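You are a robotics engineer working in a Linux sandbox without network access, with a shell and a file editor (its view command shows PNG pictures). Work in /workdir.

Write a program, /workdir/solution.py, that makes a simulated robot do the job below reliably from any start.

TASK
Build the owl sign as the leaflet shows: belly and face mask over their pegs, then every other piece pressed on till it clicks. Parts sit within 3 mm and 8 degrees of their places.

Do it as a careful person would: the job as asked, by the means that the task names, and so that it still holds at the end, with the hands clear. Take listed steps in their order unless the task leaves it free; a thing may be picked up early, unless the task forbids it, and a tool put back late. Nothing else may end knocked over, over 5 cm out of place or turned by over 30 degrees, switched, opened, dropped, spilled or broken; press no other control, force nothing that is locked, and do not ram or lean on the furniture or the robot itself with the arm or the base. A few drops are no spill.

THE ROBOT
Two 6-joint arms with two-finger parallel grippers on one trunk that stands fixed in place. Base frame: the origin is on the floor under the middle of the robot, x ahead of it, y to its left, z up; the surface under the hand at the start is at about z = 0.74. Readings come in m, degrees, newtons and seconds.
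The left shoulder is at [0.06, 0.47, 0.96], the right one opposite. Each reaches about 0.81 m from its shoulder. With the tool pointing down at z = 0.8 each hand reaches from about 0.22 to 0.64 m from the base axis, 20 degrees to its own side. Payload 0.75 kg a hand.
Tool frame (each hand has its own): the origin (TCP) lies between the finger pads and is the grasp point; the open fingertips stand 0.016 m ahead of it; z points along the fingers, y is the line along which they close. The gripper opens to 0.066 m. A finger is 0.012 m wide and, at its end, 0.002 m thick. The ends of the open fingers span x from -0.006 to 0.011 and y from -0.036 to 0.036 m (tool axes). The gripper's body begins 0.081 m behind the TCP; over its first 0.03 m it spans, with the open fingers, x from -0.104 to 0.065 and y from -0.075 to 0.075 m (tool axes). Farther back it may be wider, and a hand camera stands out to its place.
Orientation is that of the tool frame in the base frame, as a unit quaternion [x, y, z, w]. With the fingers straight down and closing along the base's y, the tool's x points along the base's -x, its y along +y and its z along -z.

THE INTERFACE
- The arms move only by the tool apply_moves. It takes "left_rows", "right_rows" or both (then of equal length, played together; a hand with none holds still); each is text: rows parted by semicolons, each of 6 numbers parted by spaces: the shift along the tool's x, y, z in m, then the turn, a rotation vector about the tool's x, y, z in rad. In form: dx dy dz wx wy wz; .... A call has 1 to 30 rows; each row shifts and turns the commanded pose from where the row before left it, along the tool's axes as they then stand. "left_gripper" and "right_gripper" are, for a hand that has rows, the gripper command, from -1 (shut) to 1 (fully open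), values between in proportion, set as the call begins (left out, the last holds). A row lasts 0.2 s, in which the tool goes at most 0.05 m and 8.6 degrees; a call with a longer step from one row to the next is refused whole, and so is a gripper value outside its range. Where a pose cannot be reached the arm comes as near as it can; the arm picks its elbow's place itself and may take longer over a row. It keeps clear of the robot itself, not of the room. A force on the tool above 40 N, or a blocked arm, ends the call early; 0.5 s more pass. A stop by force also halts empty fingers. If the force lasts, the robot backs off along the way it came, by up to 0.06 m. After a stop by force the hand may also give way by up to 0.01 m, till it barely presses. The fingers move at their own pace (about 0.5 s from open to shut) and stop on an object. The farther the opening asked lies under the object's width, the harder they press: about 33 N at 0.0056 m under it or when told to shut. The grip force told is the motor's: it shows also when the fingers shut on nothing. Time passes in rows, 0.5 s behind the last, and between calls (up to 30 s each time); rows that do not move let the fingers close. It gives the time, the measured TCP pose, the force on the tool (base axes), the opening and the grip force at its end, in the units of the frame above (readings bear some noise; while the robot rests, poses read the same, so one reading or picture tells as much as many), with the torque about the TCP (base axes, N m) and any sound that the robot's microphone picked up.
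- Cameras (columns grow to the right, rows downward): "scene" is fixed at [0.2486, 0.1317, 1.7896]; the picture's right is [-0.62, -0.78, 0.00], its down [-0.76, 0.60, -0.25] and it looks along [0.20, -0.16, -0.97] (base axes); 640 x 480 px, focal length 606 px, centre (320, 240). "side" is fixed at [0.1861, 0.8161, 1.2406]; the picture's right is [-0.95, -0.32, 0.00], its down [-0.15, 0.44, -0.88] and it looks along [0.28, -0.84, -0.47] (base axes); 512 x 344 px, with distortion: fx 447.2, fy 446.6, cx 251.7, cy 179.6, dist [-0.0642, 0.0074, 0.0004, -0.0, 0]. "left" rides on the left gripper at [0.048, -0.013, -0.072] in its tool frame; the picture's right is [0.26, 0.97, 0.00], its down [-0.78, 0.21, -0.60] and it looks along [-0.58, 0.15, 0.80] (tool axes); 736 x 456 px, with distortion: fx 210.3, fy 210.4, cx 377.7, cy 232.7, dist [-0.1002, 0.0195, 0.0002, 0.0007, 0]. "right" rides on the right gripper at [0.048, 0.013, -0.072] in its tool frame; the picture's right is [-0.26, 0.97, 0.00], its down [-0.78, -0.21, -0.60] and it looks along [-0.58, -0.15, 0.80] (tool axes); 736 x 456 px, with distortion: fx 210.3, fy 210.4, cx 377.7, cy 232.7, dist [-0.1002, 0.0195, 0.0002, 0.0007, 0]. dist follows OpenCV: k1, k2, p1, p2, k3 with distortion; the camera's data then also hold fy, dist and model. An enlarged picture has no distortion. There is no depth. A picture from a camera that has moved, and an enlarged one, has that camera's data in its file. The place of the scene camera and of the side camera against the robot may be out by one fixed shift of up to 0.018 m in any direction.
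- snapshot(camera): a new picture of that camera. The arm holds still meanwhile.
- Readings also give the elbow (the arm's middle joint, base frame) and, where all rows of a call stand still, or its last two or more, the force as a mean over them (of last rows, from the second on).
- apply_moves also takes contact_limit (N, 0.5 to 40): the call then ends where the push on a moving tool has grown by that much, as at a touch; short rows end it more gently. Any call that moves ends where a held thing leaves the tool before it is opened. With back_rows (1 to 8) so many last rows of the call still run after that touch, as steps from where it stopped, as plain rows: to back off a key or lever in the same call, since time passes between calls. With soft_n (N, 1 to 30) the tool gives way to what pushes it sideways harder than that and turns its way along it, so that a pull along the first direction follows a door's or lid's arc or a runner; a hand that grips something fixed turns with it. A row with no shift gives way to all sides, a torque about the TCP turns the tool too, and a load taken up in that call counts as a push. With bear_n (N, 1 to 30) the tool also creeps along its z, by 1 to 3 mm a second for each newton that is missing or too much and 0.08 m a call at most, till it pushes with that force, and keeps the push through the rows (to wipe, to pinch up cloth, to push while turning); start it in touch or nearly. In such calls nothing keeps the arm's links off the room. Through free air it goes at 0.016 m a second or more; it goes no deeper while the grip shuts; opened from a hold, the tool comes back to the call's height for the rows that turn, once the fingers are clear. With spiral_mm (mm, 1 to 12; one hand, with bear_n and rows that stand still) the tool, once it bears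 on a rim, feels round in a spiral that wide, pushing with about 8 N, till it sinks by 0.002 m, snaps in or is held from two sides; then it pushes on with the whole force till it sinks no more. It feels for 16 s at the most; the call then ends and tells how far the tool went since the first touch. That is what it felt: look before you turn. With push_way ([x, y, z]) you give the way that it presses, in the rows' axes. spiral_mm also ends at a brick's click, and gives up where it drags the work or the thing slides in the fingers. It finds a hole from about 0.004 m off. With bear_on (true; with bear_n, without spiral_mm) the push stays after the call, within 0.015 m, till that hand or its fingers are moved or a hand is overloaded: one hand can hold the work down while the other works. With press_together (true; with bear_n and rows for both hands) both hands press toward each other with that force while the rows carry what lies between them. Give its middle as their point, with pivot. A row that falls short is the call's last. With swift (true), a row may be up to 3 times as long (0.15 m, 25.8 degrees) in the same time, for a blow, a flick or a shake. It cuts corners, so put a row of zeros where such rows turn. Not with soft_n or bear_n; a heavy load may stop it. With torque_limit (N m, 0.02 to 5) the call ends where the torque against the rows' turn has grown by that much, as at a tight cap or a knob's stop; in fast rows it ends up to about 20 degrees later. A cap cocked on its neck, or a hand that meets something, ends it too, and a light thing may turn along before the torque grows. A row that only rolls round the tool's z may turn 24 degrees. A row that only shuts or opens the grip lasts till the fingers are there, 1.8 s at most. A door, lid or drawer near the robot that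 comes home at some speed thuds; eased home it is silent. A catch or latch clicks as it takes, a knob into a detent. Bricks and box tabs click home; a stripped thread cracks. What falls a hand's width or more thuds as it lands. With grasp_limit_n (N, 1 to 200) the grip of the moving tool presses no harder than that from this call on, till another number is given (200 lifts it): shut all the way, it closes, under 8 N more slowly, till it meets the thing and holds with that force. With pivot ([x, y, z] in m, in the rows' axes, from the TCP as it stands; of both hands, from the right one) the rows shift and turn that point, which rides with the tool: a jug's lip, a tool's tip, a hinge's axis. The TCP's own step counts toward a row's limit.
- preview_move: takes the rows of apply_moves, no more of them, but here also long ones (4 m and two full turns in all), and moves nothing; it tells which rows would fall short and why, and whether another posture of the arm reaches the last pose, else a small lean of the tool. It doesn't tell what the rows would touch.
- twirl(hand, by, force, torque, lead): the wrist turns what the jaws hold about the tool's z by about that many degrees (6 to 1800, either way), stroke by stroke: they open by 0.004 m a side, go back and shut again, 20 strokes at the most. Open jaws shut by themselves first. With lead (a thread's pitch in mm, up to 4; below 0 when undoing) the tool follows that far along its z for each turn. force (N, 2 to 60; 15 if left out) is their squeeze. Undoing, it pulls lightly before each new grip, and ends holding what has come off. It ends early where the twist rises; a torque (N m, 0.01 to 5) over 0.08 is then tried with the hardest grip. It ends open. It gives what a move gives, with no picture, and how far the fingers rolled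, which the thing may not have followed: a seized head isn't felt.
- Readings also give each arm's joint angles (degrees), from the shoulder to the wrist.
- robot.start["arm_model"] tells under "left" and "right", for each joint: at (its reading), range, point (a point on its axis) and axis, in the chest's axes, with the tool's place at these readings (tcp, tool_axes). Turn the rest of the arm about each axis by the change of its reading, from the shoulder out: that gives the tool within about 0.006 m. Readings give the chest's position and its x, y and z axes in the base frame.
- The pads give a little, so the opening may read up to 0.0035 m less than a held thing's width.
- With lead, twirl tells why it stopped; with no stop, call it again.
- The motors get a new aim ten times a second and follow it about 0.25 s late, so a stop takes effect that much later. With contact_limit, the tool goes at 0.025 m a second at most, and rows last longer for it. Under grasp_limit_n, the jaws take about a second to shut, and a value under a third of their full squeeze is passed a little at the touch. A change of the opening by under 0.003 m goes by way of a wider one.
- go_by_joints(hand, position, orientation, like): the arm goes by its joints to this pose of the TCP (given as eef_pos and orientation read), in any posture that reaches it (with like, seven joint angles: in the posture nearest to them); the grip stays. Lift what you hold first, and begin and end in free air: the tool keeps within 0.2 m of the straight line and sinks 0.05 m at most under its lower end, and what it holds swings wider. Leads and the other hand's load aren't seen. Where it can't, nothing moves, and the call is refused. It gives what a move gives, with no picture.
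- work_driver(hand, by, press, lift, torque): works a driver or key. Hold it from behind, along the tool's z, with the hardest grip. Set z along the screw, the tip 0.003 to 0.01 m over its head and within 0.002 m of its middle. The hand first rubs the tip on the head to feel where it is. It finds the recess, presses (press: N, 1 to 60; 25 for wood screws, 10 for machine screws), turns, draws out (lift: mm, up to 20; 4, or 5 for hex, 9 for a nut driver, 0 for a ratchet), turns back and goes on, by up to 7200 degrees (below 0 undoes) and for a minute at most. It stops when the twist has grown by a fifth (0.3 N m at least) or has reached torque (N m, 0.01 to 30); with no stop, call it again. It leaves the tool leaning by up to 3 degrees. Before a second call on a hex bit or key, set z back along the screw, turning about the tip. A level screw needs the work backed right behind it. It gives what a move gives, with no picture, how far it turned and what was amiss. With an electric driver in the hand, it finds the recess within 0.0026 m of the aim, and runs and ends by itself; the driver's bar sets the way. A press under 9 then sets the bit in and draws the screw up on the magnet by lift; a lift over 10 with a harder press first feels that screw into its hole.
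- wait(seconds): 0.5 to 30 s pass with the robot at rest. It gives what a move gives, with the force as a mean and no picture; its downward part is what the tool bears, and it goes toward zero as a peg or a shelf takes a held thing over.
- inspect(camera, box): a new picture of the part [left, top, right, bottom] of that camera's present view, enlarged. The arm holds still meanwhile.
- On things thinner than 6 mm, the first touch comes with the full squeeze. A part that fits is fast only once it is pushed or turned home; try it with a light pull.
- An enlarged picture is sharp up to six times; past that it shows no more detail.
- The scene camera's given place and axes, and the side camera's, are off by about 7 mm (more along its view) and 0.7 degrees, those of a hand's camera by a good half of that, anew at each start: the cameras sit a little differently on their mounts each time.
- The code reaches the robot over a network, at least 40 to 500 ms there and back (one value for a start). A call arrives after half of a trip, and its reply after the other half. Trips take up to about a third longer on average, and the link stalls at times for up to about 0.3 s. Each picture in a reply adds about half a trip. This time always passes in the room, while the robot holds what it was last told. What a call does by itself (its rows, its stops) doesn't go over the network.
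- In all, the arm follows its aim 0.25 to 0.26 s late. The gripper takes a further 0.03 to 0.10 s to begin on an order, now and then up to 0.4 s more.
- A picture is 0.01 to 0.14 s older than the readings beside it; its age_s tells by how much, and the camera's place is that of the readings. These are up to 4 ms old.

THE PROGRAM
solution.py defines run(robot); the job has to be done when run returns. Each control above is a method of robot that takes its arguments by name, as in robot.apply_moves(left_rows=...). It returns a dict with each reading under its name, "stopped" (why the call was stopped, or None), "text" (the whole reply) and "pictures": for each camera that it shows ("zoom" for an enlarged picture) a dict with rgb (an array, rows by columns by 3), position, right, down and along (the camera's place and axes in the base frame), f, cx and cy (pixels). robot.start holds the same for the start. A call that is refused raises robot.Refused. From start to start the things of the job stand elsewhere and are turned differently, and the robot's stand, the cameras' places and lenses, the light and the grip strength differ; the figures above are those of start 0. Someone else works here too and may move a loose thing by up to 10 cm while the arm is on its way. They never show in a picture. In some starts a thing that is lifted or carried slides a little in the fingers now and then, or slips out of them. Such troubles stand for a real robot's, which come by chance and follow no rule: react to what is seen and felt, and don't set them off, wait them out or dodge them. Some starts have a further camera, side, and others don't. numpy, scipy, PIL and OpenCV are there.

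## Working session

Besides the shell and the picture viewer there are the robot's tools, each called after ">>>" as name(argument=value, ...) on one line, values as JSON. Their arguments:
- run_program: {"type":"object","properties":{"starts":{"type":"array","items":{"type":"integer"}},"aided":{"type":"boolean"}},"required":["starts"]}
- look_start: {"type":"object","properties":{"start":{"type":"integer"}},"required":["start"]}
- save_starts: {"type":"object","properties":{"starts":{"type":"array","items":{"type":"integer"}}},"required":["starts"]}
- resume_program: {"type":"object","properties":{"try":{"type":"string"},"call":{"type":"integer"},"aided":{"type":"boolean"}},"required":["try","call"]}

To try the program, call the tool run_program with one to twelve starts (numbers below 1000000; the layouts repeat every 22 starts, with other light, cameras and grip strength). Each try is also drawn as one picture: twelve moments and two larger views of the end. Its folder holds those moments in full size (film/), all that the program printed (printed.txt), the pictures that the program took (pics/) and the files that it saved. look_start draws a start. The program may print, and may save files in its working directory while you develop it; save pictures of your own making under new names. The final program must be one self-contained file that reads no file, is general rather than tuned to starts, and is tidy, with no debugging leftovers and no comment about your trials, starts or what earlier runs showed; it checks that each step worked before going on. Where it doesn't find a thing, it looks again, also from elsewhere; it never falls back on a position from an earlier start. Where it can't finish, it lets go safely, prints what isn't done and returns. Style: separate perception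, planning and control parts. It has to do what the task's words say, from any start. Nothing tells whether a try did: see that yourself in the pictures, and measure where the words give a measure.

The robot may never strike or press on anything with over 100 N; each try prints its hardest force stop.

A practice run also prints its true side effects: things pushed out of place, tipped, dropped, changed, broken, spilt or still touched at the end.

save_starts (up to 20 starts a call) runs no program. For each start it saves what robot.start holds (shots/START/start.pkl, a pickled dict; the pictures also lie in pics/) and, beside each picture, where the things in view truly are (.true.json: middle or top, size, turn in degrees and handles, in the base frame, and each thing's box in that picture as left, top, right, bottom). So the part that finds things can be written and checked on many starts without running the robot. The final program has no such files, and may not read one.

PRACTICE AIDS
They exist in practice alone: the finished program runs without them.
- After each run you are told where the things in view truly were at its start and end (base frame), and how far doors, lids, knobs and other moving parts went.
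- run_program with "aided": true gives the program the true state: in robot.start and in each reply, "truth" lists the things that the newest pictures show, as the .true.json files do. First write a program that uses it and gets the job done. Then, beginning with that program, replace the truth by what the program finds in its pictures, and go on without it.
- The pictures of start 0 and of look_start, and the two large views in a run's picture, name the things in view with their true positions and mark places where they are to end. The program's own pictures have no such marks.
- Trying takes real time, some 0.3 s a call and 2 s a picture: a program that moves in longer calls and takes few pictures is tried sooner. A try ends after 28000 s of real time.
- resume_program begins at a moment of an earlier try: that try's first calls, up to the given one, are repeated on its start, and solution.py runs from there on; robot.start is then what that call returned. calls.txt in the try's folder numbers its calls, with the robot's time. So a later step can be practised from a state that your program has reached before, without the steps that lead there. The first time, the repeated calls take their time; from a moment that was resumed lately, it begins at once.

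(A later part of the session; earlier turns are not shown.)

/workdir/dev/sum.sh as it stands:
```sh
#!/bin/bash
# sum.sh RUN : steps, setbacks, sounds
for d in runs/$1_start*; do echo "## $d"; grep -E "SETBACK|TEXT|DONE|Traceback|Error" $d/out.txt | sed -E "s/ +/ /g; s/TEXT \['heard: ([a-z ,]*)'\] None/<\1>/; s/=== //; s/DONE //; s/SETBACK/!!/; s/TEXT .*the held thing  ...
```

```bash
cd /workdir && cp -r src dev/src_022 && dev/sum.sh 022 900; grep -E "survey|SETBACK|plaque see" runs/022_start440/out.txt | cut -c1-170 | head -50
```

```text
## runs/022_start440
83 belly; 93 !! face mask the face mask is not where it was; 132 face mask; 171 <snap>; 174 left wing; 216 <snap>; 219 right wing; 258 <snap>; 261 beak; 294 <snap>; 297 eye; 330 <snap>; 333 eye; 371 <snap>; 374 moon; 414 <snap>; 418 !! branch the plaque is not where it was; 440 branch; 

## runs/022_start441
108 belly; 166 face mask; 203 <snap>; 206 left wing; 237 <snap>; 240 right wing; 292 <snap>; 295 beak; 327 <snap>; 330 eye; 361 <snap>; 364 eye; 395 <snap>; 398 moon; 430 <snap>; 433 branch; 

## runs/022_start443
83 belly; 143 face mask; 177 <snap>; 180 left wing; 212 <snap>; 215 right wing; 272 <snap>; 273 <pop>; 282 <snap>; 285 beak; 317 <snap>; 320 eye; 351 <snap>; 354 eye; 411 <snap>; 414 moon; 470 <snap>; 471 <pop>; 484 <snap>; 487 branch; 

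## runs/022_start444
102 belly; 142 face mask; 197 <snap>; 200 left wing; 236 <snap>; 239 right wing; 274 <snap>; 277 beak; 307 <snap>; 310 eye; 340 <snap>; 343 eye; 425 TEXT ["left hand out of reach, approached as far as the arm can: row 1 (row 1: the arm can't take that pose from this posture; short by 0.0 m and 3.0 degrees)"] None; 425 !! moon the left arm did not get through: out of reach; 448 <snap>; 451 moon; 484 <snap>; 487 branch; 

## runs/022_start446
148 belly; 211 face mask; 264 <snap>; 265 <pop>; 275 <snap>; 278 left wing; 309 <snap>; 312 right wing; 345 <snap>; 348 beak; 383 <snap>; 386 eye; 417 <snap>; 420 eye; 466 !! moon the fingers do not get down beside the moon; 490 !! moon the fingers do not get down beside the moon; 527 <snap>; 530 moon; 580 <snap>; 583 branch; 

## runs/022_start449
123 belly; 162 face mask; 216 <snap>; 219 left wing; 251 <snap>; 254 <pop>; 265 <snap>; 268 right wing; 303 <snap>; 306 beak; 336 <snap>; 339 eye; 392 <snap>; 395 eye; 425 <snap>; 428 moon; 482 <snap>; 485 branch; 

## runs/022_start450
58 !! belly the belly is not where it was; 103 belly; 148 face mask; 202 <snap>; 205 left wing; 237 <snap>; 240 right wing; 260 SLIP; 260 !! beak the right arm did not get through: stopped in row 9 (right hand): the held thing left the tool; the commanded pose is now the measured one; 296 <snap>; 299 beak; 334 <snap>; 337 eye; 368 <snap>; 371 eye; 412 TEXT ['stops so far: 1, the hardest at 40 N', 'stopped in row 3 (left hand): the force on the tool passed its limit at 40 N (the readings are from after the stop); the commanded pose is now the measured one'] stopped in row 3 (left hand): the force on the tool passed its limit at 40 N (the readings are from after the stop); the commanded pose is now the measured one; 412 !! moon the left arm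 did not get through: stopped in row 3 (left hand): the force on the tool passed its limit at 40 N (the readings are from after the stop); the commanded

## runs/022_start454
80 belly; 123 face mask; 158 <snap>; 161 left wing; 192 <snap>; 195 right wing; 249 <snap>; 252 beak; 284 <snap>; 287 eye; 349 <snap>; 352 eye; 466 <snap>; 467 <pop>; 478 <snap>; 481 moon; 551 <snap>; 554 branch; 

## runs/022_start455
120 belly; 210 face mask; 245 <snap>; 248 left wing; 294 <snap>; 297 right wing; 353 <snap>; 356 beak; 399 <snap>; 402 eye; 439 <snap>; 442 eye; 465 !! moon the fingers do not get down beside the moon; 522 <snap>; 525 moon; 539 !! branch the branch is not where it was; 557 !! branch the branch is not where it was; 575 !! branch the branch is not where it was; 593 !! branch the branch is not where it was; 611 !! branch the branch is not where it was; 629 !! branch the branch is not where it was; 673 <snap>; 676 branch; 

## runs/022_start457
90 belly; 132 face mask; 163 <snap>; 166 left wing; 197 <snap>; 200 right wing; 253 <snap>; 256 beak; 281 <snap>; 284 eye; 312 <snap>; 315 eye; 348 <snap>; 351 moon; 405 <snap>; 408 branch; 

## runs/022_start460
60 !! belly the belly is not where it was; 124 belly; 162 face mask; 193 <snap>; 196 left wing; 228 <snap>; 231 right wing; 266 <snap>; 269 beak; 300 <snap>; 303 eye; 337 <snap>; 340 eye; 373 <snap>; 374 <pop>; 387 <snap>; 390 moon; 427 <snap>; 430 branch; 

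## runs/022_start461
92 belly; 133 face mask; 167 <snap>; 170 left wing; 207 <snap>; 210 right wing; 268 <snap>; 271 beak; 307 <snap>; 310 eye; 349 <snap>; 352 eye; 411 <snap>; 414 moon; 450 <snap>; 453 branch; 

  11   20.0 plaque see_plaque<calibrate<persist sup 0.15 n 97 e 0.20 moved [-21.  -16.4  -1.2   6.8  -2.7   1. ] 1.4s
  12   20.0 plaque see_plaque<calibrate<persist sup 0.94 n 576 e 0.25 moved [-0.6  1.5  8.1 -5.7  4.5 -0.8] 0.7s
  14   29.9 plaque see_plaque<calibrate<persist sup 0.93 n 691 e 0.29 moved [-0.8  8.5 -3.1  0.6 -0.3  0.2] 0.5s
  16   34.9 plaque see_plaque<calibrate<persist sup 0.96 n 624 e 0.27 moved [ 1.1  1.   0.2 -0.   0.2  0. ] 0.2s
  18   41.9 plaque see_plaque<calibrate<persist sup 0.97 n 520 e 0.25 moved [-0.1 -0.1  0.3 -0.1 -0.   0. ] 0.1s
  20   46.0 plaque see_plaque<calibrate<persist sup 0.93 n 707 e 0.26 moved [-0.9 -0.8 -0.1  0.   0.1  0. ] 0.2s
  31   69.6 plaque see_plaque<calibrate<persist sup 0.26 n 163 e 0.13 moved [-10.6   3.7  -1.2  -0.3  -0.3   2.5] 1.5s
  32   69.6 plaque see_plaque<calibrate<persist sup 0.98 n 605 e 0.21 moved [-0.  0.  0. -0.  0. -0.] 0.1s
  35   80.1 plaque see_plaque<calibrate<persist sup 0.97 n 746 e 0.26 moved [ 4.7  8.7  2.3 -0.   0.1 -0.1] 0.2s
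  37   84.7 plaque see_plaque<calibrate<persist sup 0.96 n 692 e 0.25 moved [-1.7  1.2 -1.   0.2  1.   0. ] 0.2s
  39   91.3 plaque see_plaque<calibrate<persist sup 0.98 n 568 e 0.21 moved [-0.   0.2 -0.   0.   0.  -0. ] 0.1s
  41   95.7 plaque see_plaque<calibrate<persist sup 0.97 n 745 e 0.23 moved [ 0.2  0.3  0.  -0.1  0.1  0. ] 0.2s
  55  109.2 plaque overview<survey<locate sup 0.89 n 805 e 0.23 moved [-0.   0.   0.1  0.   0.   0. ] 0.1s
  55  109.2 survey plaque [402.    7.5 759. ] -92.5 belly [575.8 189.  759.6] t2; left wing [672.8 319.3 752. ] t4; right wing [ 331.3 -164.   752.1] t9; moon [553.3 325.
  73  149.3 plaque see_plaque<hover<put_on sup 0.95 n 572 e 0.28 moved [ 0.2 -0.5  0.1 -0.2  0.1 -0.2] 0.2s
  82  160.8 plaque see_plaque<offset<seat sup 0.97 n 618 e 0.28 moved [ 0.4  0.6  0.1  0.  -0.  -0.1] 0.1s
  84  168.2  mv l park<overview<survey p [ 249.2  530.3 1021. ] err [-0.8  0.3  1.  -0.8 -0.8 -0.2] F [1.8 0.3 1.4] w 65.9
  90  168.2 plaque overview<survey<locate sup 0.89 n 804 e 0.22 moved [-0.7  0.1 -0.2  0.2 -0.   0.1] 0.2s
  90  168.2 survey plaque [402.    7.8 759. ] -92.6 right wing [ 331.3 -164.   752. ] t8; moon [553.3 325.2 759.4] t2; eye [ 552.5 -255.6  759.3] t1; eye [ 413.2 -296.9  
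  93  179.7 === SETBACK face mask the face mask is not where it was
  97  189.7  mv l park<overview<survey p [ 250.7  531.6 1018.3] err [ 0.7  1.6 -1.7 -0.5 -1.1 -0.5] F [2.  0.7 1.7] w 65.9
 103  189.7 plaque overview<survey<locate sup 0.89 n 798 e 0.22 moved [-0.   0.   0.1 -0.   0.   0. ] 0.2s
 103  189.7 survey plaque [402.    7.8 759. ] -92.6 right wing [ 331.3 -164.   752. ] t8; moon [553.3 325.2 759.4] t2; eye [ 413.2 -296.9  759.3] t1; eye [ 552.5 -255.6  
 118  224.3 plaque see_plaque<hover<put_on sup 0.98 n 349 e 0.20 moved [-0.2  0.3 -0.  -0.   0.1 -0.1] 0.1s
 131  240.1 plaque see_plaque<offset<seat sup 0.98 n 441 e 0.22 moved [ 0.2  1.   0.  -0.   0.   0.3] 0.1s
 134  249.3  mv l park<overview<survey p [ 250.3  528.9 1019.9] err [ 0.3 -1.1 -0.1 -0.9 -1.4 -0.3] F [ 1.9  1.  -0.1] w 65.6
 140  249.3 plaque overview<survey<locate sup 0.90 n 807 e 0.23 moved [-0.3 -0.6  0.1  0.  -0.1  0. ] 0.2s
 140  249.3 survey plaque [401.7   8.5 759. ] -92.4 right wing [ 331.3 -164.1  751.9] t8; moon [553.3 325.2 759.4] t2; eye [ 552.5 -255.6  759.3] t1; eye [ 413.2 -296.9  
 160  301.1 plaque see_plaque<hover<put_on sup 0.95 n 385 e 0.23 moved [ 0.2 -0.7  0.4  0.   0.2  0. ] 0.1s
 176  329.1  mv l park<overview<survey p [ 250.2  528.7 1018.8] err [ 0.2 -1.3 -1.2 -1.1 -1.2 -0.2] F [ 1.4 -0.1  1.1] w 65.6
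 182  329.1 plaque overview<survey<locate sup 0.91 n 851 e 0.23 moved [ 0.1  0.4 -0.8 -0.2 -0.2 -0. ] 0.2s
 182  329.1 survey plaque [401.8   8.3 759. ] -92.4 right wing [ 331.3 -164.   752.1] t8; moon [553.3 325.1 759.4] t2; eye [ 552.5 -255.6  759.3] t1; eye [ 413.2 -296.9  
 197  365.9 plaque see_plaque<hover<put_on sup 0.97 n 422 e 0.29 moved [ 0.1  0.1  0.4 -0.2  0.1 -0. ] 0.2s
 209  379.1 plaque see_plaque<hover<put_on sup 0.97 n 397 e 0.29 moved [ 0.3  0.1 -0.2 -0.  -0.1 -0.1] 0.1s
 221  404.0  mv r park<overview<survey p [ 248.9 -528.5 1022.5] err [-1.1  1.5  2.5  1.  -1.2  0.2] F [ 1.9 -0.5  1. ] w 66.0
 227  404.0 plaque overview<survey<locate sup 0.91 n 896 e 0.22 moved [ 0.1  0.7 -0.1  0.2 -0.   0.1] 0.3s
 227  404.0 survey plaque [402.3   9.1 759. ] -92.4 moon [553.3 325.2 759.4] t2; eye [ 552.5 -255.6  759.3] t1; eye [ 413.2 -296.8  759.3] t1; beak [ 541.  -324.6  759.3]
 244  443.1 plaque see_plaque<hover<put_on sup 0.97 n 576 e 0.24 moved [ 0.  -0.  -0.  -0.   0.1 -0. ] 0.2s
 263  478.0  mv r park<overview<survey p [ 250.2 -530.1 1021.2] err [ 0.2 -0.1  1.2  1.2 -1.3  0.1] F [ 1.4 -0.3  0.1] w 65.9
 269  478.0 plaque overview<survey<locate sup 0.91 n 913 e 0.22 moved [ 0.6  1.1  0.2 -0.  -0.   0.2] 0.3s
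 269  478.0 survey plaque [403.   10.1 759. ] -92.3 moon [553.4 325.2 759.4] t2; eye [ 552.5 -255.5  759.3] t1; eye [ 413.2 -296.8  759.3] t1; branch [ 576.5 -184.1  759.
 286  517.2 plaque see_plaque<hover<put_on sup 0.98 n 533 e 0.27 moved [ 0.2  0.1  0.1 -0.   0.1 -0. ] 0.3s
 299  542.5  mv r park<overview<survey p [ 246.7 -528.3 1021.3] err [-3.3  1.7  1.3  1.  -1.5 -0.3] F [ 1.4 -0.4  0.3] w 65.6
 305  542.5 plaque overview<survey<locate sup 0.92 n 975 e 0.23 moved [-0.2 -0.1  0.  -0.1  0.   0. ] 0.2s
 305  542.5 survey plaque [403.   10.2 759. ] -92.3 moon [553.4 325.2 759.4] t2; eye [ 413.2 -296.8  759.3] t1; branch [ 576.5 -184.1  759.9] t2;
 321  575.8 plaque see_plaque<hover<put_on sup 0.95 n 621 e 0.25 moved [-0.2 -0.2  0.2 -0.1  0.   0. ] 0.2s
 335  603.4  mv r park<overview<survey p [ 249.2 -528.9 1020.2] err [-0.8  1.1  0.2  1.2 -1.4  0.2] F [2.2 0.8 0.7] w 65.5
 341  603.4 plaque overview<survey<locate sup 0.92 n 1033 e 0.23 moved [ 0.5  0.3 -0.2  0.   0.1  0.1] 0.3s
 341  603.4 survey plaque [403.3  10.3 759. ] -92.1 moon [553.4 325.2 759.4] t2; branch [ 576.5 -184.1  759.8] t2;
 358  639.3 plaque see_plaque<hover<put_on sup 0.95 n 272 e 0.23 moved [-0.1  0.5  1.5 -0.  -0.3  0.2] 0.2s
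```

View /workdir/runs/022_start440/film.png

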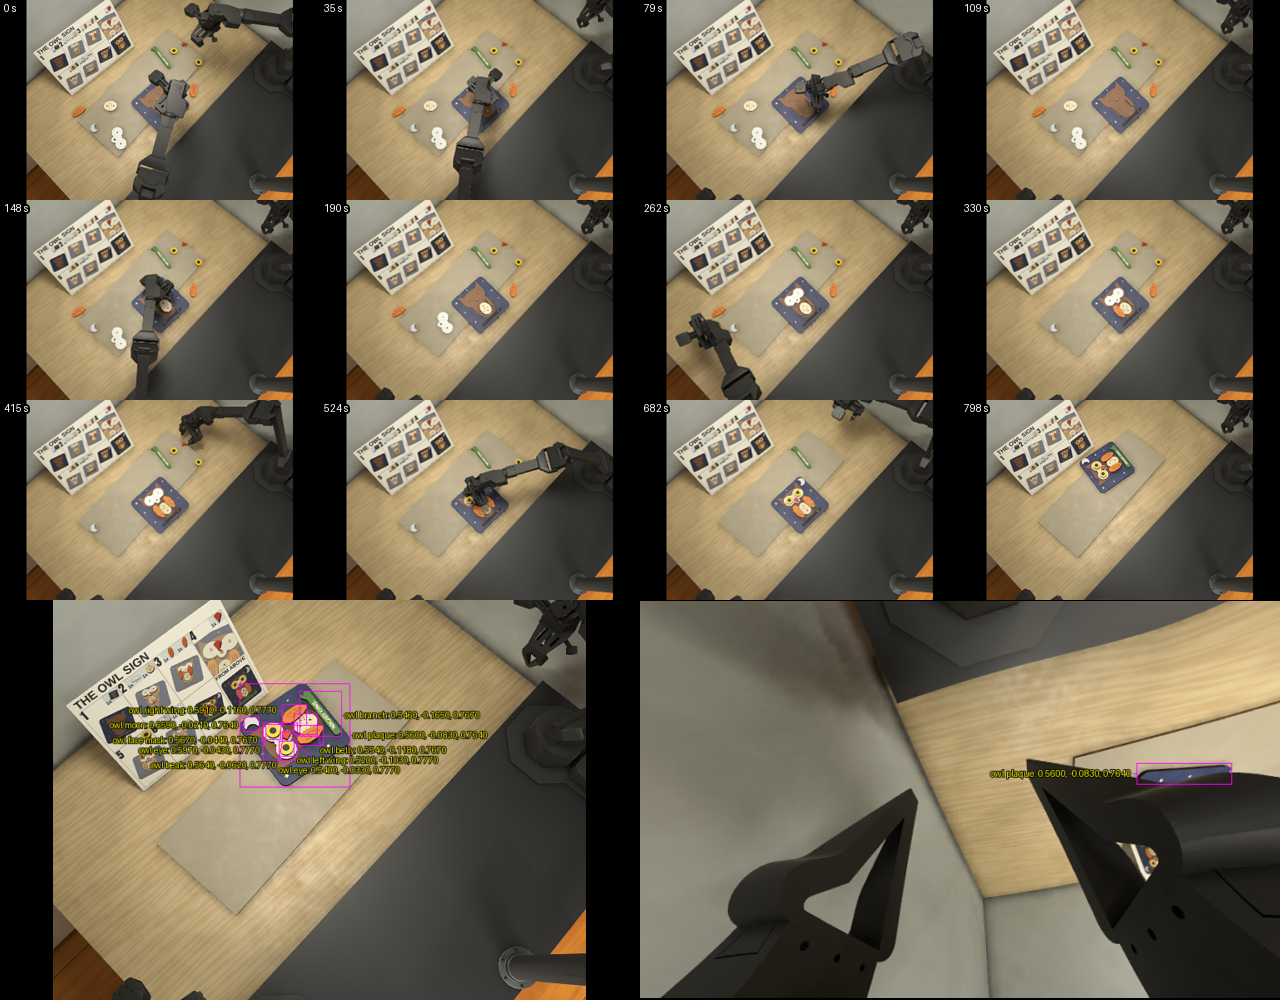

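```bash
cd /workdir && awk '$1>=376' runs/022_start440/out.txt | cut -c1-210; ls runs/022_start440/film
```

```text
 376  672.3  mv l park<overview<survey p [ 249.8  530.9 1018.4] err [-0.2  0.9 -1.6 -1.5 -1.5 -0.4] F [1.6 1.5 0.8] w 65.9
 382  672.3 plaque overview<survey<locate sup 0.92 n 1061 e 0.23 moved [ 0.1 -0.6 -1.5 -0.1  0.4 -0.2] 0.4s
 382  672.3 survey plaque [403.4  10.2 759. ] -92.1 branch [ 576.5 -184.1  759.8] t2;
 382  672.3 pick branch cost 0.0 right q [  31.   55.   58.    2.   65. -142.] tip [-0.  0. -8.] lean -0 w 20.0 0.5s
 384  687.4  mv r travel<size_up<fetch p [ 566.6 -186.3  801.1] err [ -4.2  -2.3 -11.6  -0.6   1.3   0.2] F [-3.7 -2.7  0.9] w 65.5
 385  687.4 piece branch see_piece<size_up<fetch merit 0.85 moved [-0.1 -0.1 -1.  -4.1  1.2 -0.2] at [ 573.7 -184.3  758.7] tilt 1.9 0.2s
 385  687.4 pick branch cost 0.2 right q [  33.   55.   58.   -1.   69. -138.] tip [-15.   -0.   -7.6] lean -0 w 20.0 0.4s
 386  689.9  mv r approach<take<fetch p [ 556.8 -178.5  787.1] err [ 0.7  1.9  3.   0.5 -0.2 -0.1] F [ 0.  -0.2  2.5] w 29.7
 387  691.5  cr r approach<take err [-1.4 -0.9  0.6  0.1  0.   0. ] F [-2.9 -0.9  0.3] w 29.7
 388  692.5  cr r approach<take err [-0.3 -1.  -1.2 -0.1  0.   0.1] F [-4.5 -2.2  0.4] w 29.7
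 389  693.7  cr r lower<take err [ 0.4 -0.3  0.7 -0.3  0.   0.1] F [-2.4 -1.1  0.2] w 29.7
 389  693.7 lower take left 0.7
 390  695.0  cr r lower<take err [ 0.3 -0.1  2.  -0.2  0.2  0. ] F [-1.2 -1.4  1.3] w 29.7
 391  696.0  cr r lower<take err [-0.  -0.1 -1.4 -0.2  0.3 -0.1] F [-4.  -3.2  0.3] w 29.7
 391  696.0 lower take left -1.4
 393  699.6  close r moved [ 0.7  0.8 -0.2  0.2 -0.1  0. ] F [-0.3 -0.2  2.6] w 18.6
 394  701.9  mv r rise<take<fetch p [ 556.4 -180.5  790.9] err [-0.3 -0.5 -4.6 -0.4  0.6 -0. ] F [ 0.4  0.5 -1.8] w 18.6
 395  701.9 load branch sup 0.87 n 168 e 0.15 moved [ 0.6  0.4  0.2 -0.8  0.3  0.4] tilt 3.2 tip [-15.    0.6  -9.5] 0.1s
 396  708.7  mv r travel<hover<put_on p [317.2  31.8 817.2] err [ 1.7  0.3  5.7  0.5 -1.2 -0.1] F [-0.6  1.  -0.2] w 18.6
 397  708.7 load branch sup 0.88 n 169 e 0.13 moved [-0.  0. -0.  0.  0. -0.] tilt 1.2 tip [-14.9   0.6  -9.4] 0.1s
 398  708.7 plaque see_plaque<hover<put_on sup 0.89 n 475 e 0.33 moved [-0.2  0.1  1.1  0.2  0.5  0. ] 0.3s
 399  711.3  mv r approach<hover<put_on p [316.6  28.2 792.6] err [ 1.1 -3.3 -3.8 -0.6  0.2  0.1] F [-0.2 -1.   0.2] w 18.6
 400  712.3  cr r approach<hover err [ 1.5 -0.5  0.6 -0.1  0.2  0.1] F [0.  1.4 0.2] w 18.6
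 401  713.3  cr r approach<hover err [ 0.4 -0.3 -0.6 -0.1  0.2  0.1] F [1.1 0.7 0. ] w 18.6
 402  714.3  cr r lower<put_on err [0.1 0.2 6.  0.1 0.1 0.1] F [0.7 0.8 0.2] w 18.6
 403  715.3  cr r lower<put_on err [-0.9 -0.6  2.3 -0.5  0.2 -0.5] F [-2.1 -5.2  1.3] w 18.6
 404  716.4  cr r lower<put_on err [-0.8 -0.3  1.3 -0.5  0.2 -0.1] F [-0.6 -1.8  1.2] w 18.6
 405  717.4  cr r lower<put_on err [-0.4 -0.1 -0.  -0.3  0.2  0.5] F [-0.9 -1.8  2.4] w 18.6
 405  717.4 lower put_on left -0.0
 406  718.6  cr r press<put_on err [315.   31.4 780.5] F [-2.1 -2.6  1.7] w 18.6
 407  719.8  cr r press<put_on err [314.7  31.8 778.1] F [-0.9 -4.5  1.9] w 18.6
 408  721.0  cr r press<put_on err [314.7  32.2 776.2] F [-1.5 -4.1  5.3] w 18.6
 409  722.2  cr r press<put_on err [314.7  32.5 773.5] F [-2.5 -4.5  5.4] w 18.6
 410  723.4  cr r press<put_on err [314.8  32.8 773. ] F [-3.  -5.3 10.6] w 18.6
 411  724.6  cr r press<put_on err [314.6  33.1 772.9] F [-3.4 -5.7 13.3] w 18.6
 412  725.9  cr r press<put_on err [314.7  33.4 772.8] F [ -4.8 -12.   17.6] w 18.5
 413  726.9  relax r moved [ 0.3  0.   1.  -0.2 -0.1 -0. ] F [-1.2 -1.4  0.9]
 414  728.9   TEXT ['heard: snap'] None
 414  728.9  mv r rise<put_on<mount p [313.6  30.4 788.8] err [-1.5 -3.  -9.9 -0.9  0.6 -0. ] F [ 2.4  4.  -5.9] w 18.8
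 415  731.0  mv r travel<hover<put_on p [314.3  33.9 821.5] err [-1.1  2.4  8.1  0.8 -0.3 -0.2] F [ 0.9  1.1 -3.2] w 18.8
 416  731.0 load branch sup 0.87 n 172 e 0.08 moved [ 0.4 -0.1 -0.9  1.6  1.8  0.5] tilt 3.4 tip [-14.8   0.7  -8.9] 0.1s
 417  731.0 plaque see_plaque<hover<put_on sup 0.19 n 101 e 0.39 moved [-3.   0.3  1.8  0.7 -0.5  0.9] 2.2s
 418  731.0 plaque see_plaque<hover<put_on sup 0.19 n 99 e 0.37 moved [-1.1  2.5 -3.  -1.8 -1.1 -2.8] 2.2s
 418  731.0 === SETBACK branch the plaque is not where it was
 419  737.9  relax r moved [-1.1 -1.7 -1.4 -0.4  0.2 -0. ] F [-0.9 -3.  -4. ]
 420  739.8  mv r rise<recover<persist p [313.1  30.3 829.8] err [-0.8 -1.9 -9.6 -0.7  0.3 -0. ] F [ 0.7  1.7 -7.9] w 18.8
 421  746.1  mv r travel<lay_down<recover p [ 558.7 -177.4  792. ] err [ 1.9  2.6  6.6  1.   0.  -0.1] F [-1.  -0.4 -2.6] w 18.8
 422  747.9  mv r lay_down<recover<persist p [ 558.7 -177.2  778.4] err [ 1.9  2.8  5.9  0.8 -0.5 -0. ] F [-4.8 -3.1  4.6] w 18.8
 423  749.1  cr r lower<lay_down err [ 2.   2.9 12.8  0.6 -0.6  0.1] F [-2.5 -2.8  9.6] w 18.8
 424  750.3  cr r lower<lay_down err [ 2.   2.9 12.8  0.6 -0.6  0.1] F [-2.7 -3.3 10.3] w 18.8
 425  751.5  cr r lower<lay_down err [ 2.1  2.9 12.7  0.5 -0.6  0.1] F [-0.4  0.6 13.9] w 18.8
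 425  751.5 lower lay_down left 12.7
 426  753.8  open r moved [-0.   0.1 -0.3 -0.  -0.1  0. ] F [3.2 2.4 1.8] w 29.0
 427  754.8  relax r moved [-0.9  1.1  0.6 -0.1  0.   0.2] F [-1.7 -0.1  0.6]
 428  757.4  mv r rise<let_go<lay_down p [ 557.  -174.8  817. ] err [-1.   1.  -6.4 -0.3  0.6  0.1] F [ 0.5  0.  -1.1] w 29.0
 429  758.8  open r moved [ 0.4  0.3  1.5  0.1 -0.  -0. ] F [ 2.8  2.1 -1.3] w 33.9
 430  761.0  mv r rise<recover<persist p [ 557.1 -174.9  848.8] err [-0.2 -0.4  0.3  0.1 -0.2 -0.1] F [ 0.3  1.5 -2. ] w 33.9
 430  761.0 === STEP branch
 432  773.3  mv r park<overview<survey p [ 248.8 -529.5 1022.2] err [-1.2  0.5  2.2  0.6 -1.8 -0.3] F [ 1.7 -0.3  0.9] w 65.9
 438  773.3 plaque overview<survey<locate sup 0.01 n 15 e 0.38 moved [ 1.7 -0.1 -0.8 -1.1  1.4 -0.5] 3.5s
 438  773.3 survey plaque [592.3 -91.8 759. ] -10.0 branch [ 579.4 -179.5  772.5] t3;
 438  773.3 offset branch [0.5 1.7] [-0.  -0.2  0.4  2.7 -0.3  0.2]
 440  788.9  mv r travel<seat<mount p [ 569.5 -181.2  821.9] err [ -7.8   2.1 -11.3  -0.2   1.7   0.3] F [-4.1 -2.4  1.2] w 65.9
 440  788.9 === DONE branch
 442  798.0  mv r park<persist<run p [ 251.3 -531.2 1019.1] err [ 1.3 -1.2 -0.9  0.4 -1.6 -0. ] F [ 1.2  0.3 -0.6] w 65.9
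 442  798.0 TRUTH owl plaque [560. -83. 764.] y-10.0 t0; owl belly [ 554. -118.  767.] y-10.0 t0; owl face mask [567. -44. 767.] y-10.0 t0; owl branch [ 546. -165.  767.] y-10.0 t0; owl right wing [ 591. -116. 
00_0s.png
01_35s.png
02_79s.png
03_109s.png
04_148s.png
05_190s.png
06_262s.png
07_330s.png
08_415s.png
09_524s.png
10_682s.png
11_798s.png
```

```bash
cd /workdir && awk '$1>=379 && $1<=425' runs/022_start450/out.txt | cut -c1-200; echo; awk '$1>=246 && $1<=275' runs/022_start450/out.txt | cut -c1-200
```

```text
 379  659.4 plaque overview<survey<locate sup 0.98 n 1096 e 0.21 moved [ 0.1  0.1 -0.2  0.2  0.3 -0.1] 0.3s
 379  659.4 survey plaque [371.5 100.5 759. ] 6.0 moon [673.5 163.1 751.2] t6; branch [ 534.  -236.6  759.7] t2;
 379  659.4 pick moon cost 8.7 left q [-33.  63.  52.  28.  30. -37.] tip [ 1.9 -1.  -4.5] lean 40 w 40.0 0.6s
 381  673.6  mv l travel<size_up<fetch p [653.9 165.5 789.3] err [ -8.2   0.3 -16.9   0.6   1.8  -0.3] F [-4.3  2.4  1.8] w 66.1
 382  673.6 piece moon see_piece<size_up<fetch merit 0.65 moved [ 8.   0.5 -3.1 -0.3 -2.1  1.2] at [676.1 163.9 748.6] tilt 4.1 0.8s
 383  673.6 piece moon see_piece<size_up<fetch merit 0.67 moved [ 0.9  0.5 -0.6 -1.3 -0.3  0.3] at [675.7 163.8 748.7] tilt 4.0 0.5s
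 383  673.6 pick moon cost 10.4 left q [-31.  65.  47.  13.  32. -15.] tip [ 1.7 -1.4 -2.6] lean 38 w 40.0 0.5s
 384  678.3  mv l approach<take<fetch p [672.8 168.3 777.5] err [1.8 1.7 0.  0.  0.  0.4] F [-4.4  2.7  0. ] w 49.9
 385  679.5  cr l approach<take err [ 2.   0.9  4.8 -0.1 -0.3  0. ] F [-3.2  2.1  1.9] w 49.9
 386  680.6  cr l approach<take err [ 1.  -2.4  4.3 -0.4 -0.3  0.1] F [-1.7  0.   1.7] w 49.9
 387  681.7  cr l approach<take err [-0.1 -1.9  2.9 -0.1 -0.1 -0.5] F [ 0.5 -0.5 -0.3] w 49.9
 388  682.7  cr l approach<take err [-0.4  0.1  0.7  0.   0.3 -0.1] F [-0.9 -0.1  0.4] w 49.9
 389  684.0  cr l lower<take err [-0.5  0.4 -0.5  0.1  0.3 -0.3] F [-1.2  0.6  1.6] w 49.9
 389  684.0 lower take left -0.5
 390  685.3  cr l lower<take err [-0.1  0.3  0.5 -0.   0.3 -0.2] F [-6.4  4.3  3.4] w 49.9
 390  685.3 lower take left 0.5
 392  689.2  close l moved [ 1.   0.1  0.3 -0.1 -0.3  0.2] F [ 0.5 -0.2  0.4] w 39.2
 393  691.5  mv l rise<take<fetch p [668.1 169.1 780.9] err [ -3.7   2.7 -10.4   0.5   1.    0.2] F [ 0.9  0.4 -1.8] w 38.6
 394  691.5 load moon sup 0.88 n 78 e 0.26 moved [-4.1  1.8  2.9  1.  -3.2 -2. ] tilt 1.3 tip [ 6.1 -4.  -4.7] 0.2s
 396  702.0  mv l travel<lay_down<fetch p [401.3 257.9 794.9] err [ 6.  -2.6  6.1 -0.5 -2.1 -0.1] F [-0.2 -0.7  1.2] w 38.6
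 397  704.1  mv l lay_down<fetch<mount p [394.1 261.  775. ] err [-1.3  0.5 -0.8 -0.1  0.3  0.2] F [ 1.2 -1.   0.9] w 38.6
 398  705.4  cr l lower<lay_down err [-3.   2.   1.1  0.2  0.9  0.1] F [-3.7  2.3  2. ] w 38.6
 399  706.5  cr l lower<lay_down err [-0.9  0.7  0.8  0.1  0.4 -0.4] F [-5.   3.8  5.6] w 38.6
 399  706.5 lower lay_down left 0.8
 400  708.0  open l moved [ 0.8 -1.2 -0.7 -0.1 -0.4  0. ] F [-2.9  1.8  3.4] w 48.5
 401  709.0  relax l moved [-0.   0.  -0.  -0.  -0.  -0.1] F [-0.4  0.   1.7]
 402  711.7  mv l rise<let_go<lay_down p [393.7 260.9 810.2] err [-1.5  0.9 -3.7  0.3  0.8 -0.4] F [ 0.6 -0.6 -1.4] w 48.9
 402  711.7 pick moon cost 0.1 left q [-38.  31. 107.   4.  45.  46.] tip [ 8.4 -2.9 -8. ] lean -0 w 22.2 0.1s
 403  718.4  mv l travel<size_up<fetch p [388.6 256.1 817.1] err [ 2.4 -1.1  4.2 -0.2 -0.7  0.4] F [ 3.2 -2.5 -0.5] w 65.9
 404  718.4 piece moon see_piece<size_up<fetch merit 0.95 moved [-0.3 -0.6 -0.8 -0.1 -0.7 -0. ] at [394.1 261.2 759. ] tilt 0.2 0.2s
 404  718.4 pick moon cost 0.1 left q [-38.  31. 107.   4.  44.  46.] tip [ 8.4 -2.9 -8. ] lean 0 w 22.2 0.1s
 405  721.1  mv l approach<take<fetch p [384.7 256.9 784. ] err [-1.2  0.2 -0.   0.2 -0.1  0.1] F [1.9 0.3 0.7] w 31.8
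 406  722.3  cr l approach<take err [-0.9  0.6  2.6  0.1 -0.1 -0.2] F [-0.6  0.1  0.5] w 31.8
 407  723.8  cr l lower<take err [-0.7  1.   3.5  0.1  0.1 -0. ] F [-2.5  2.6  7.5] w 31.4
 408  725.0  cr l lower<take err [-0.1  0.7  3.3  0.  -0.   0.3] F [-6.6  5.  18.6] w 31.4
 409  726.5  cr l lower<take err [ 0.7  0.3  3.  -0.  -0.1  0.6] F [-8.1  7.8 21.2] w 30.8
 410  727.8  cr l lower<take err [ 1.7  0.   3.1 -0.1 -0.1  0.5] F [-10.6   8.7  27.3] w 30.2
 410  727.8 lower take left 3.1
 411  729.0  cr l lower<take err [ 2.7 -0.5  8.1 -0.1 -0.3  0.6] F [-12.1  10.   32.4] w 30.3
 412  730.7   TEXT ['stops so far: 1, the hardest at 40 N', 'stopped in row 3 (left hand): the force on the tool passed its limit at 40 N (the readings are from after the stop); the commanded pose is 
 412  730.7  cr l lower<take err [ 2.  -1.9  8.4 -0.2 -0.3  0.6] F [-4.6  1.6  8.7] w 33.2
 412  730.7 === SETBACK moon the left arm did not get through: stopped in row 3 (left hand): the force on the tool passed its limit at 40 N (the readings are from after the stop); the commanded pose i
 413  731.7   TEXT ['stops so far: 1, the hardest at 40 N'] None
 413  731.7  relax l moved [ 1.3  0.3 -0.1 -0.2 -0.3 -0.2] F [ 0.5 -0.1  0.1]
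 414  733.2   TEXT ['stops so far: 1, the hardest at 40 N'] None
 414  733.2  open l moved [ 0.1 -0.1  0.1  0.  -0.2  0. ] F [ 1.1 -0.8 -1.7] w 35.1
 415  735.4   TEXT ['stops so far: 1, the hardest at 40 N'] None
 415  735.4  mv l rise<recover<persist p [388.2 255.7 805.2] err [-1.1  0.7 -0.2 -0.1 -0.  -0.1] F [ 1.2 -0.2 -1.5] w 35.1
 415  735.4 === STEP moon
 416  739.8   TEXT ['stops so far: 1, the hardest at 40 N'] None
 416  739.8  mv l park<overview<survey p [ 249.8  527.8 1022.7] err [-0.2 -2.2  2.7  0.1 -1.2  0.1] F [ 1.8 -0.4  0.7] w 65.9
 422  739.8 plaque overview<survey<locate sup 0.98 n 1099 e 0.21 moved [ 0.2 -0.1 -0.1  0.2  0.1 -0. ] 0.4s
 422  739.8 survey plaque [371.8 100.4 759. ] 6.0 moon [391.3 257.8 759.2] t1; branch [ 534.2 -236.7  760. ] t2;
 422  739.8 pick moon cost 0.2 left q [ -36.   29.  111.   -1.   38. -128.] tip [ 8.6 -2.5 -7.6] lean -5 w 22.2 0.1s
 423  750.6   TEXT ['stops so far: 1, the hardest at 40 N'] None
 424  752.0   TEXT ['stops so far: 1, the hardest at 40 N'] None
 424  752.0  mv l travel<size_up<fetch p [380.8 262.9 807.2] err [-6.3  1.9 -5.   0.3  1.3 -0.1] F [-2.4  1.   1.7] w 65.9
 425  752.0 piece moon see_piece<size_up<fetch merit 0.96 moved [ 0.9  0.4 -0.2  0.1  0.7 -0.1] at [397.5 259.2 759.1] tilt 0.2 0.2s
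 425  752.0 pick moon cost 0.2 left q [ -35.   29.  111.   -2.   39. -128.] tip [ 8.6 -2.5 -7.6] lean -5 w 22.2 0.1s

 248  434.2 plaque overview<survey<locate sup 0.98 n 958 e 0.18 moved [ 0.6  0.2 -0.1  0.2 -0.   0.1] 0.2s
 248  434.2 survey plaque [371.6 100.8 759. ] 6.1 moon [673.5 163.1 751.2] t6; eye [ 380.3 -172.3  759.4] t2; eye [ 377.5 -111.4  759.5] t2; beak [ 300.  -236.3  751. ] t6; branch [ 534.  -236.6  759.
 248  434.2 pick beak cost 1.2 right q [ 42.  33. 109.  -0.  62. -11.] tip [-0.9  5.7 -5.5] lean -24 w 21.2 0.1s
 249  443.6  mv r travel<size_up<fetch p [ 300.8 -235.2  800.1] err [-5.  -3.7 -3.4 -0.6  1.   0.6] F [-2.2 -1.   1.8] w 65.9
 250  443.6 piece beak see_piece<size_up<fetch merit 0.96 moved [-1.7 -0.4 -1.9 -7.1 -1.   0.5] at [ 298.5 -234.5  749.3] tilt 2.8 0.1s
 250  443.6 pick beak cost 1.7 right q [ 45.  36. 105.  -4.  67.  -5.] tip [-0.9  5.7 -4.6] lean -30 w 21.2 0.1s
 251  446.0  mv r approach<take<fetch p [ 303.8 -230.7  774. ] err [ 0.2 -0.  -0.2  0.2 -0.1 -0.3] F [-0.6 -1.1  1.2] w 30.5
 252  447.3  cr r approach<take err [ 0.1 -0.5  3.   0.2 -0.  -0.1] F [-2.1 -1.5  1.4] w 30.5
 253  448.7  cr r lower<take err [ 0.3  0.7  0.6 -0.   0.2  0.1] F [-0.3 -2.1  0.2] w 30.5
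 253  448.7 lower take left 0.6
 254  450.0  cr r lower<take err [-0.5  0.1  2.6 -0.1  0.2  0.1] F [-1.3 -1.5  0.6] w 30.5
 255  451.1  cr r lower<take err [-0.3  0.1  0.3 -0.1  0.3  0.1] F [-2.  -2.3  1.8] w 30.5
 255  451.1 lower take left 0.3
 257  455.0  close r moved [ 1.4  0.6 -0.7  0.3 -0.4 -0.2] F [0.1 0.9 1.3] w 20.2
 258  457.3  mv r rise<take<fetch p [ 306.5 -228.9  786.7] err [ 1.4  1.4 -0.   0.3 -0.1  0.3] F [ 1.4  0.8 -1.4] w 20.2
 259  457.3 load beak sup 0.89 n 41 e 0.27 moved [ 0.4 -1.  -1.  -1.6  0.2 -1.2] tilt 3.5 tip [-1.7  3.8 -4.2] 0.0s
 260  460.2   TEXT ['stopped in row 9 (right hand): the held thing left the tool; the commanded pose is now the measured one'] stopped in row 9 (right hand): the held thing left the tool; the commande
 260  460.2  mv r travel<hover<put_on p [ 324.1 -173.9  776.1] err [ -39.7 -290.3  -47.4   -3.2    3.6  140.8] F [ 1.9  2.3 -2.2] w 0.0
 260  460.2 === SETBACK beak the right arm did not get through: stopped in row 9 (right hand): the held thing left the tool; the commanded pose is now the measured one
 261  461.3  relax r moved [-0.5 -0.2  0.9  0.1 -0.2  0.2] F [ 2.2  0.8 -1.5]
 262  462.6  open r moved [ 0.3  0.1  0.1  0.3 -0.1  0.2] F [ 1.6  1.9 -1.7] w 6.0
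 263  464.8  mv r rise<recover<persist p [ 325.  -173.1  811.1] err [ 1.1  0.9  3.9  0.7 -0.5  0.3] F [ 2.9  1.  -2.1] w 6.0
 263  464.8 === STEP beak
 264  469.8  mv r park<overview<survey p [ 248.3 -527.9 1022.7] err [-1.7  2.1  2.7  0.2 -0.7 -0.1] F [ 1.2 -0.6  1. ] w 65.8
 270  469.8 plaque overview<survey<locate sup 0.98 n 959 e 0.18 moved [0.  0.  0.  0.1 0.  0. ] 0.3s
 270  469.8 survey plaque [371.6 100.8 759. ] 6.1 moon [673.5 163.1 751.2] t6; eye [ 380.3 -172.3  759.4] t2; eye [ 377.5 -111.4  759.5] t2; branch [ 534.  -236.5  759.9] t2; beak [ 303.4 -224.7  751.
 270  469.8 pick beak cost 1.6 right q [ 40.  37. 103.   5.  68. -20.] tip [ 0.3  9.2 -4.7] lean -26 w 23.0 0.0s
 271  479.9  mv r travel<size_up<fetch p [ 304.1 -225.6  802.3] err [-1.7 -2.7 -2.3 -0.3  0.5  0.2] F [-2.1 -0.9  1.9] w 65.8
 272  479.9 piece beak see_piece<size_up<fetch merit 0.98 moved [-3.1 -0.5 -2.2 -2.8 -9.1  1.6] at [ 301.4 -223.4  749.1] tilt 0.6 0.2s
 272  479.9 pick beak cost 1.5 right q [ 45.  34. 108.  -2.  62. -11.] tip [ 0.1  9.2 -5.3] lean -25 w 23.0 0.1s
 273  482.3  mv r approach<take<fetch p [ 301.6 -222.2  774. ] err [-0.   0.9  0.   0.1  0.4  0.1] F [-0.8  0.5  0.2] w 33.0
 274  483.6  cr r approach<take err [-0.1  0.9  3.2  0.3  0.5  0.1] F [0.  0.8 0.3] w 33.0
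 275  485.1  cr r lower<take err [-0.1 -0.3  1.7 -0.3 -0.2 -0.2] F [ 0.5 -0.1  0.9] w 33.0
```

```bash
cd /workdir && awk '$1>=531 && $1<=560 || $1>=636 && $1<=660' runs/022_start455/out.txt | cut -c1-200; echo; awk '$1>=448 && $1<=467' runs/022_start455/out.txt | cut -c1-200; echo;  awk '$1>=420 && $1<=430' runs/022_start444/out.txt | cut -c1-200
```

```text
 535 1007.8 plaque overview<survey<locate sup 0.88 n 1036 e 0.28 moved [-0.4 -0.5  0.8  0.3 -0.   0.1] 0.5s
 535 1007.8 survey plaque [ 466.1 -100.5  759. ] -91.8 branch [ 528.4 -415.2  759.8] t3;
 535 1007.8 pick branch cost 0.0 right q [  6.  41.  85.   3.  57. 116.] tip [ 0.  0. -8.] lean 0 w 20.0 0.4s
 537 1021.7  mv r travel<size_up<fetch p [ 522.8 -419.6  802.1] err [ -5.3  -4.2 -10.7  -0.3   1.3  -0.1] F [-3.4 -0.1  0.8] w 65.3
 538 1021.7 piece branch see_piece<size_up<fetch merit 0.52 moved [ 0.8  1.  -1.1 -0.8 -5.6  0.2] at [ 529.4 -411.4  758.7] tilt 2.8 1.1s
 539 1021.7 piece branch see_piece<size_up<fetch merit 0.49 moved [-0.  -0.   0.  -0.  -0.3 -0. ] at [ 529.2 -411.5  758.5] tilt 5.6 0.7s
 539 1021.7 === SETBACK branch the branch is not where it was
 540 1026.4  relax r moved [ 0.6 -0.2 -0.1  0.3  0.  -0.1] F [ 0.5 -0.3 -0.5]
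 541 1027.7  open r moved [ 0.1  0.1  0.1 -0.  -0.  -0. ] F [ 0.6 -0.2 -0.1] w 65.3
 542 1030.1  mv r rise<recover<persist p [ 521.7 -415.9  829.3] err [-2.   2.4 -3.  -0.2  0.3  0. ] F [ 1.2  0.2 -2.1] w 65.3
 542 1030.1 === STEP branch
 544 1037.9  mv r park<overview<survey p [ 251.3 -529.9 1024.4] err [ 1.3  0.1  4.4  0.  -1.2  0.2] F [2.5 0.  0.3] w 65.3
 553 1037.9 plaque overview<survey<locate sup 0.89 n 1040 e 0.28 moved [-0.2  0.1  1.   0.3 -0.1 -0. ] 0.5s
 553 1037.9 survey plaque [ 466.1 -100.5  759. ] -91.9 branch [ 528.4 -415.2  759.7] t3;
 553 1037.9 pick branch cost 0.0 right q [  6.  41.  86.   3.  57. 116.] tip [ 0. -0. -8.] lean 0 w 20.0 0.5s
 555 1052.3  mv r travel<size_up<fetch p [ 522.9 -415.4  804.4] err [-5.3 -0.  -8.4  0.1  1.   0.3] F [-2.9  0.3  0.8] w 65.3
 556 1052.3 piece branch see_piece<size_up<fetch merit 0.49 moved [ 1.   1.  -0.9 -0.4 -2.8  0.2] at [ 529.6 -411.4  758.8] tilt 0.0 0.9s
 557 1052.3 piece branch see_piece<size_up<fetch merit 0.48 moved [-0.  -0.  -0.  -0.1 -0.5 -0. ] at [ 529.4 -411.3  758.5] tilt 3.5 0.7s
 557 1052.3 === SETBACK branch the branch is not where it was
 558 1057.0  relax r moved [ 1.4 -0.9  1.2  0.2  0.  -0.3] F [ 1.4  0.2 -0.3]
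 559 1058.3  open r moved [ 0.6 -0.1  0.1 -0.2 -0.1 -0.1] F [ 1.3  0.6 -0.4] w 65.3
 560 1060.7  mv r rise<recover<persist p [ 523.3 -415.6  833.7] err [-1.7 -0.6 -1.8 -0.2  0.3 -0.1] F [-0.7 -0.5 -2.3] w 65.3
 560 1060.7 === STEP branch
 643 1187.2 plaque overview<survey<locate sup 0.88 n 1039 e 0.28 moved [-0.2  0.1  1.   0.3 -0.1 -0. ] 0.3s
 643 1187.2 survey plaque [ 466.1 -100.5  759. ] -91.8 branch [ 528.4 -415.2  759.8] t3;
 643 1187.2 pick branch cost 0.0 right q [  6.  41.  86.   3.  57. 116.] tip [ 0.  0. -8.] lean 0 w 20.0 0.3s
 645 1200.7  mv r travel<size_up<fetch p [ 522.2 -413.1  803. ] err [-6.   2.3 -9.8  0.2  1.3  0.1] F [-2.  -0.3  0.9] w 65.3
 646 1200.7 piece branch see_piece<size_up<fetch merit 0.56 moved [ -2.5 -10.5   1.   -3.6 -12.9   0.4] at [ 526.1 -423.   760.7] tilt 10.7 0.7s
 647 1200.7 piece branch see_piece<size_up<fetch merit 0.48 moved [-0.  -0.   0.2 -0.5 -1.4  0. ] at [ 529.3 -411.8  758.9] tilt 1.5 0.6s
 647 1200.7 pick branch cost 0.1 right q [  8.  34. 100.  -6.  38. 123.] tip [ 0.   0.1 -7.2] lean 0 w 20.0 0.4s
 648 1206.7  mv r travel<size_up<fetch p [ 525.6 -425.2  815.9] err [ 1.8  0.2  1.5  0.1 -0.3  0.2] F [ 4.7 -0.3 -0.6] w 65.3
 649 1206.7 piece branch see_piece<size_up<fetch merit 0.62 moved [ 3.4 10.1 -0.3  4.9  9.6  0.1] at [ 529.5 -412.8  760.5] tilt 1.7 1.0s
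 650 1206.7 piece branch see_piece<size_up<fetch merit 0.58 moved [-0.  -0.   0.   0.   0.1  0. ] at [ 529.4 -413.   761.1] tilt 2.3 0.8s
 650 1206.7 pick branch cost 0.1 right q [  6.  39.  89.   4.  52. 115.] tip [ 0. -0. -8.] lean -2 w 20.0 0.5s
 651 1212.7  mv r approach<take<fetch p [ 527.8 -416.3  782.9] err [-0.7 -0.4 -2.5 -0.3  0.7  0. ] F [-2.4 -0.6  1.1] w 29.6
 652 1213.9  cr r approach<take err [ 1.4 -0.   4.7  0.   0.1 -0.1] F [0.2 0.2 0.9] w 29.6
 653 1215.0  cr r approach<take err [ 1.1  0.   3.1 -0.   0.  -0.1] F [0.5 0.8 1.4] w 29.6
 654 1216.6  cr r lower<take err [ 0.2 -0.   1.8 -0.   0.  -0.1] F [-0.1  0.   1.4] w 29.6
 655 1217.8  cr r lower<take err [-0.6 -0.2 -0.   0.1 -0.2 -0. ] F [ 1.6 -0.3  2.6] w 29.6
 655 1217.8 lower take left -0.0
 656 1219.2  cr r lower<take err [-1.8 -0.4  0.6  0.   0.2 -0. ] F [-1.5  0.8  0.9] w 29.6
 656 1219.2 lower take left 0.6
 658 1223.3  close r moved [-0.2 -0.5 -1.7 -0.2  0.6 -0. ] F [-3.  -0.7  0.5] w 18.9
 659 1225.7  mv r rise<take<fetch p [ 523.5 -417.   793.7] err [-3.2 -0.2 -3.6 -0.1  0.4  0.2] F [ 1.3 -0.2 -2. ] w 18.9
 660 1225.7 load branch sup 0.66 n 137 e 0.12 moved [-1.4  0.4 -1.6 -1.9 -0.1  0. ] tilt 0.5 tip [ 1.2 -0.5 -7.6] 1.1s

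 453  858.4 plaque overview<survey<locate sup 0.90 n 1024 e 0.29 moved [ 0.5  1.   1.2  0.3 -0.1 -0. ] 0.3s
 453  858.4 survey plaque [ 465.9 -100.8  759. ] -91.9 moon [543.1 234.3 759.1] t2; branch [ 528.4 -415.2  759.8] t3;
 453  858.4 pick moon cost 4.6 left q [-23.  52.  64.  -4.  67. -19.] tip [ 8.6 -2.5 -7.6] lean -5 w 22.2 0.6s
 455  873.3  mv l travel<size_up<fetch p [543.5 240.  801.6] err [ -3.5   2.  -10.5   0.4   1.3  -0.3] F [-3.3  0.9  1. ] w 65.6
 456  873.3 piece moon see_piece<size_up<fetch merit 0.92 moved [ 2.2 -1.9  1.1  1.9  0.1 -0.3] at [545.4 226.9 760.4] tilt 0.3 0.2s
 456  873.3 pick moon cost 4.6 left q [-24.  53.  62.  -2.  69. -20.] tip [ 8.6 -2.5 -7.6] lean -5 w 22.2 0.8s
 457  876.7  mv l approach<take<fetch p [549.5 235.2 786.7] err [ 0.1 -0.7  1.2 -0.1 -0.3  0.5] F [-0.8 -0.2  0.1] w 31.8
 458  878.1  cr l approach<take err [-1.1 -0.1  0.9  0.2  0.3  0.2] F [-4.7  2.5  0.3] w 31.8
 459  879.5  cr l lower<take err [ 0.8 -1.2  2.8  0.2  0.2 -0.2] F [-5.3  2.1  2.3] w 31.7
 460  880.7  cr l lower<take err [ 1.9 -1.5  2.2  0.  -0.2 -0.5] F [-0.2  0.5  9. ] w 31.6
 461  881.9  cr l lower<take err [ 1.9 -1.3  2.  -0.3 -0.6 -0.3] F [ 2.4 -2.1 12.4] w 31.8
 462  883.1  cr l lower<take err [ 1.8 -1.3  2.  -0.4 -0.6  0.1] F [ 1.7 -1.1 11.7] w 31.8
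 462  883.1 lower take left 2.0
 463  884.5  cr l lower<take err [ 1.7 -1.1  7.  -0.4 -0.5  0.2] F [ 2.9 -2.4 12.1] w 32.2
 464  885.9  cr l lower<take err [ 1.7 -1.1  6.9 -0.2 -0.4  0.5] F [ 0.7 -1.4 14.3] w 32.2
 465  887.3  cr l lower<take err [ 1.8 -1.2  6.8 -0.3 -0.5  0.3] F [ 1.6 -0.9 19.6] w 32.1
 465  887.3 lower take left 6.8
 465  887.3 === SETBACK moon the fingers do not get down beside the moon
 466  888.5  relax l moved [-0.1 -0.1  0.5  0.1 -0.1 -0.3] F [ 2.7 -0.7  3.7]
 467  890.1  open l moved [ 0.3  0.7  0.6  0.  -0.1  0.3] F [ 3.1 -1.4  0.7] w 36.7

 420  781.7  cr l press<put_on err [593.7  61.1 778.1] F [-3.5  1.6  9.7] w 38.8
 421  783.0  cr l press<put_on err [594.   61.  777.8] F [-9.6  7.9 12.7] w 38.8
 422  784.2  cr l press<put_on err [594.3  60.8 777.8] F [-7.8  5.8 13. ] w 38.8
 423  785.5  cr l press<put_on err [594.9  60.4 777.4] F [-9.4  7.8 15.3] w 38.8
 424  786.8  cr l press<put_on err [595.5  59.9 777.4] F [-7.9  7.7 17.2] w 38.8
 425  789.0   TEXT ["left hand out of reach, approached as far as the arm can: row 1 (row 1: the arm can't take that pose from this posture; short by 0.0 m and 3.0 degrees)"] None
 425  789.0  open l moved [ 0.6  0.7  0.5 -0.3  0.2  0.6] F [-1.2  1.4  0.6] w 43.6
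 425  789.0 === SETBACK moon the left arm did not get through: out of reach
 426  790.1  relax l moved [ 3.2 -0.9 -2.1 -2.5 -1.9  0.4] F [ 0.6 -0.6 10.1]
 427  792.8  open l moved [ 1.5  1.3  0.5 -0.1  0.   0.2] F [-0.3  0.3 -0.3] w 48.6
 428  795.0  mv l rise<recover<persist p [593.7  65.6 781.4] err [ -7.1   4.5 -25.    2.1   1.7  -0.9] F [ 3.8 -4.3 -2.9] w 48.4
 428  795.0 === STEP moon
 430  807.6  mv l park<overview<survey p [ 246.3  527.6 1025. ] err [-3.7 -2.4  5.  -0.5 -1.6  0.1] F [ 2.2 -0.1  1.9] w 65.7
```

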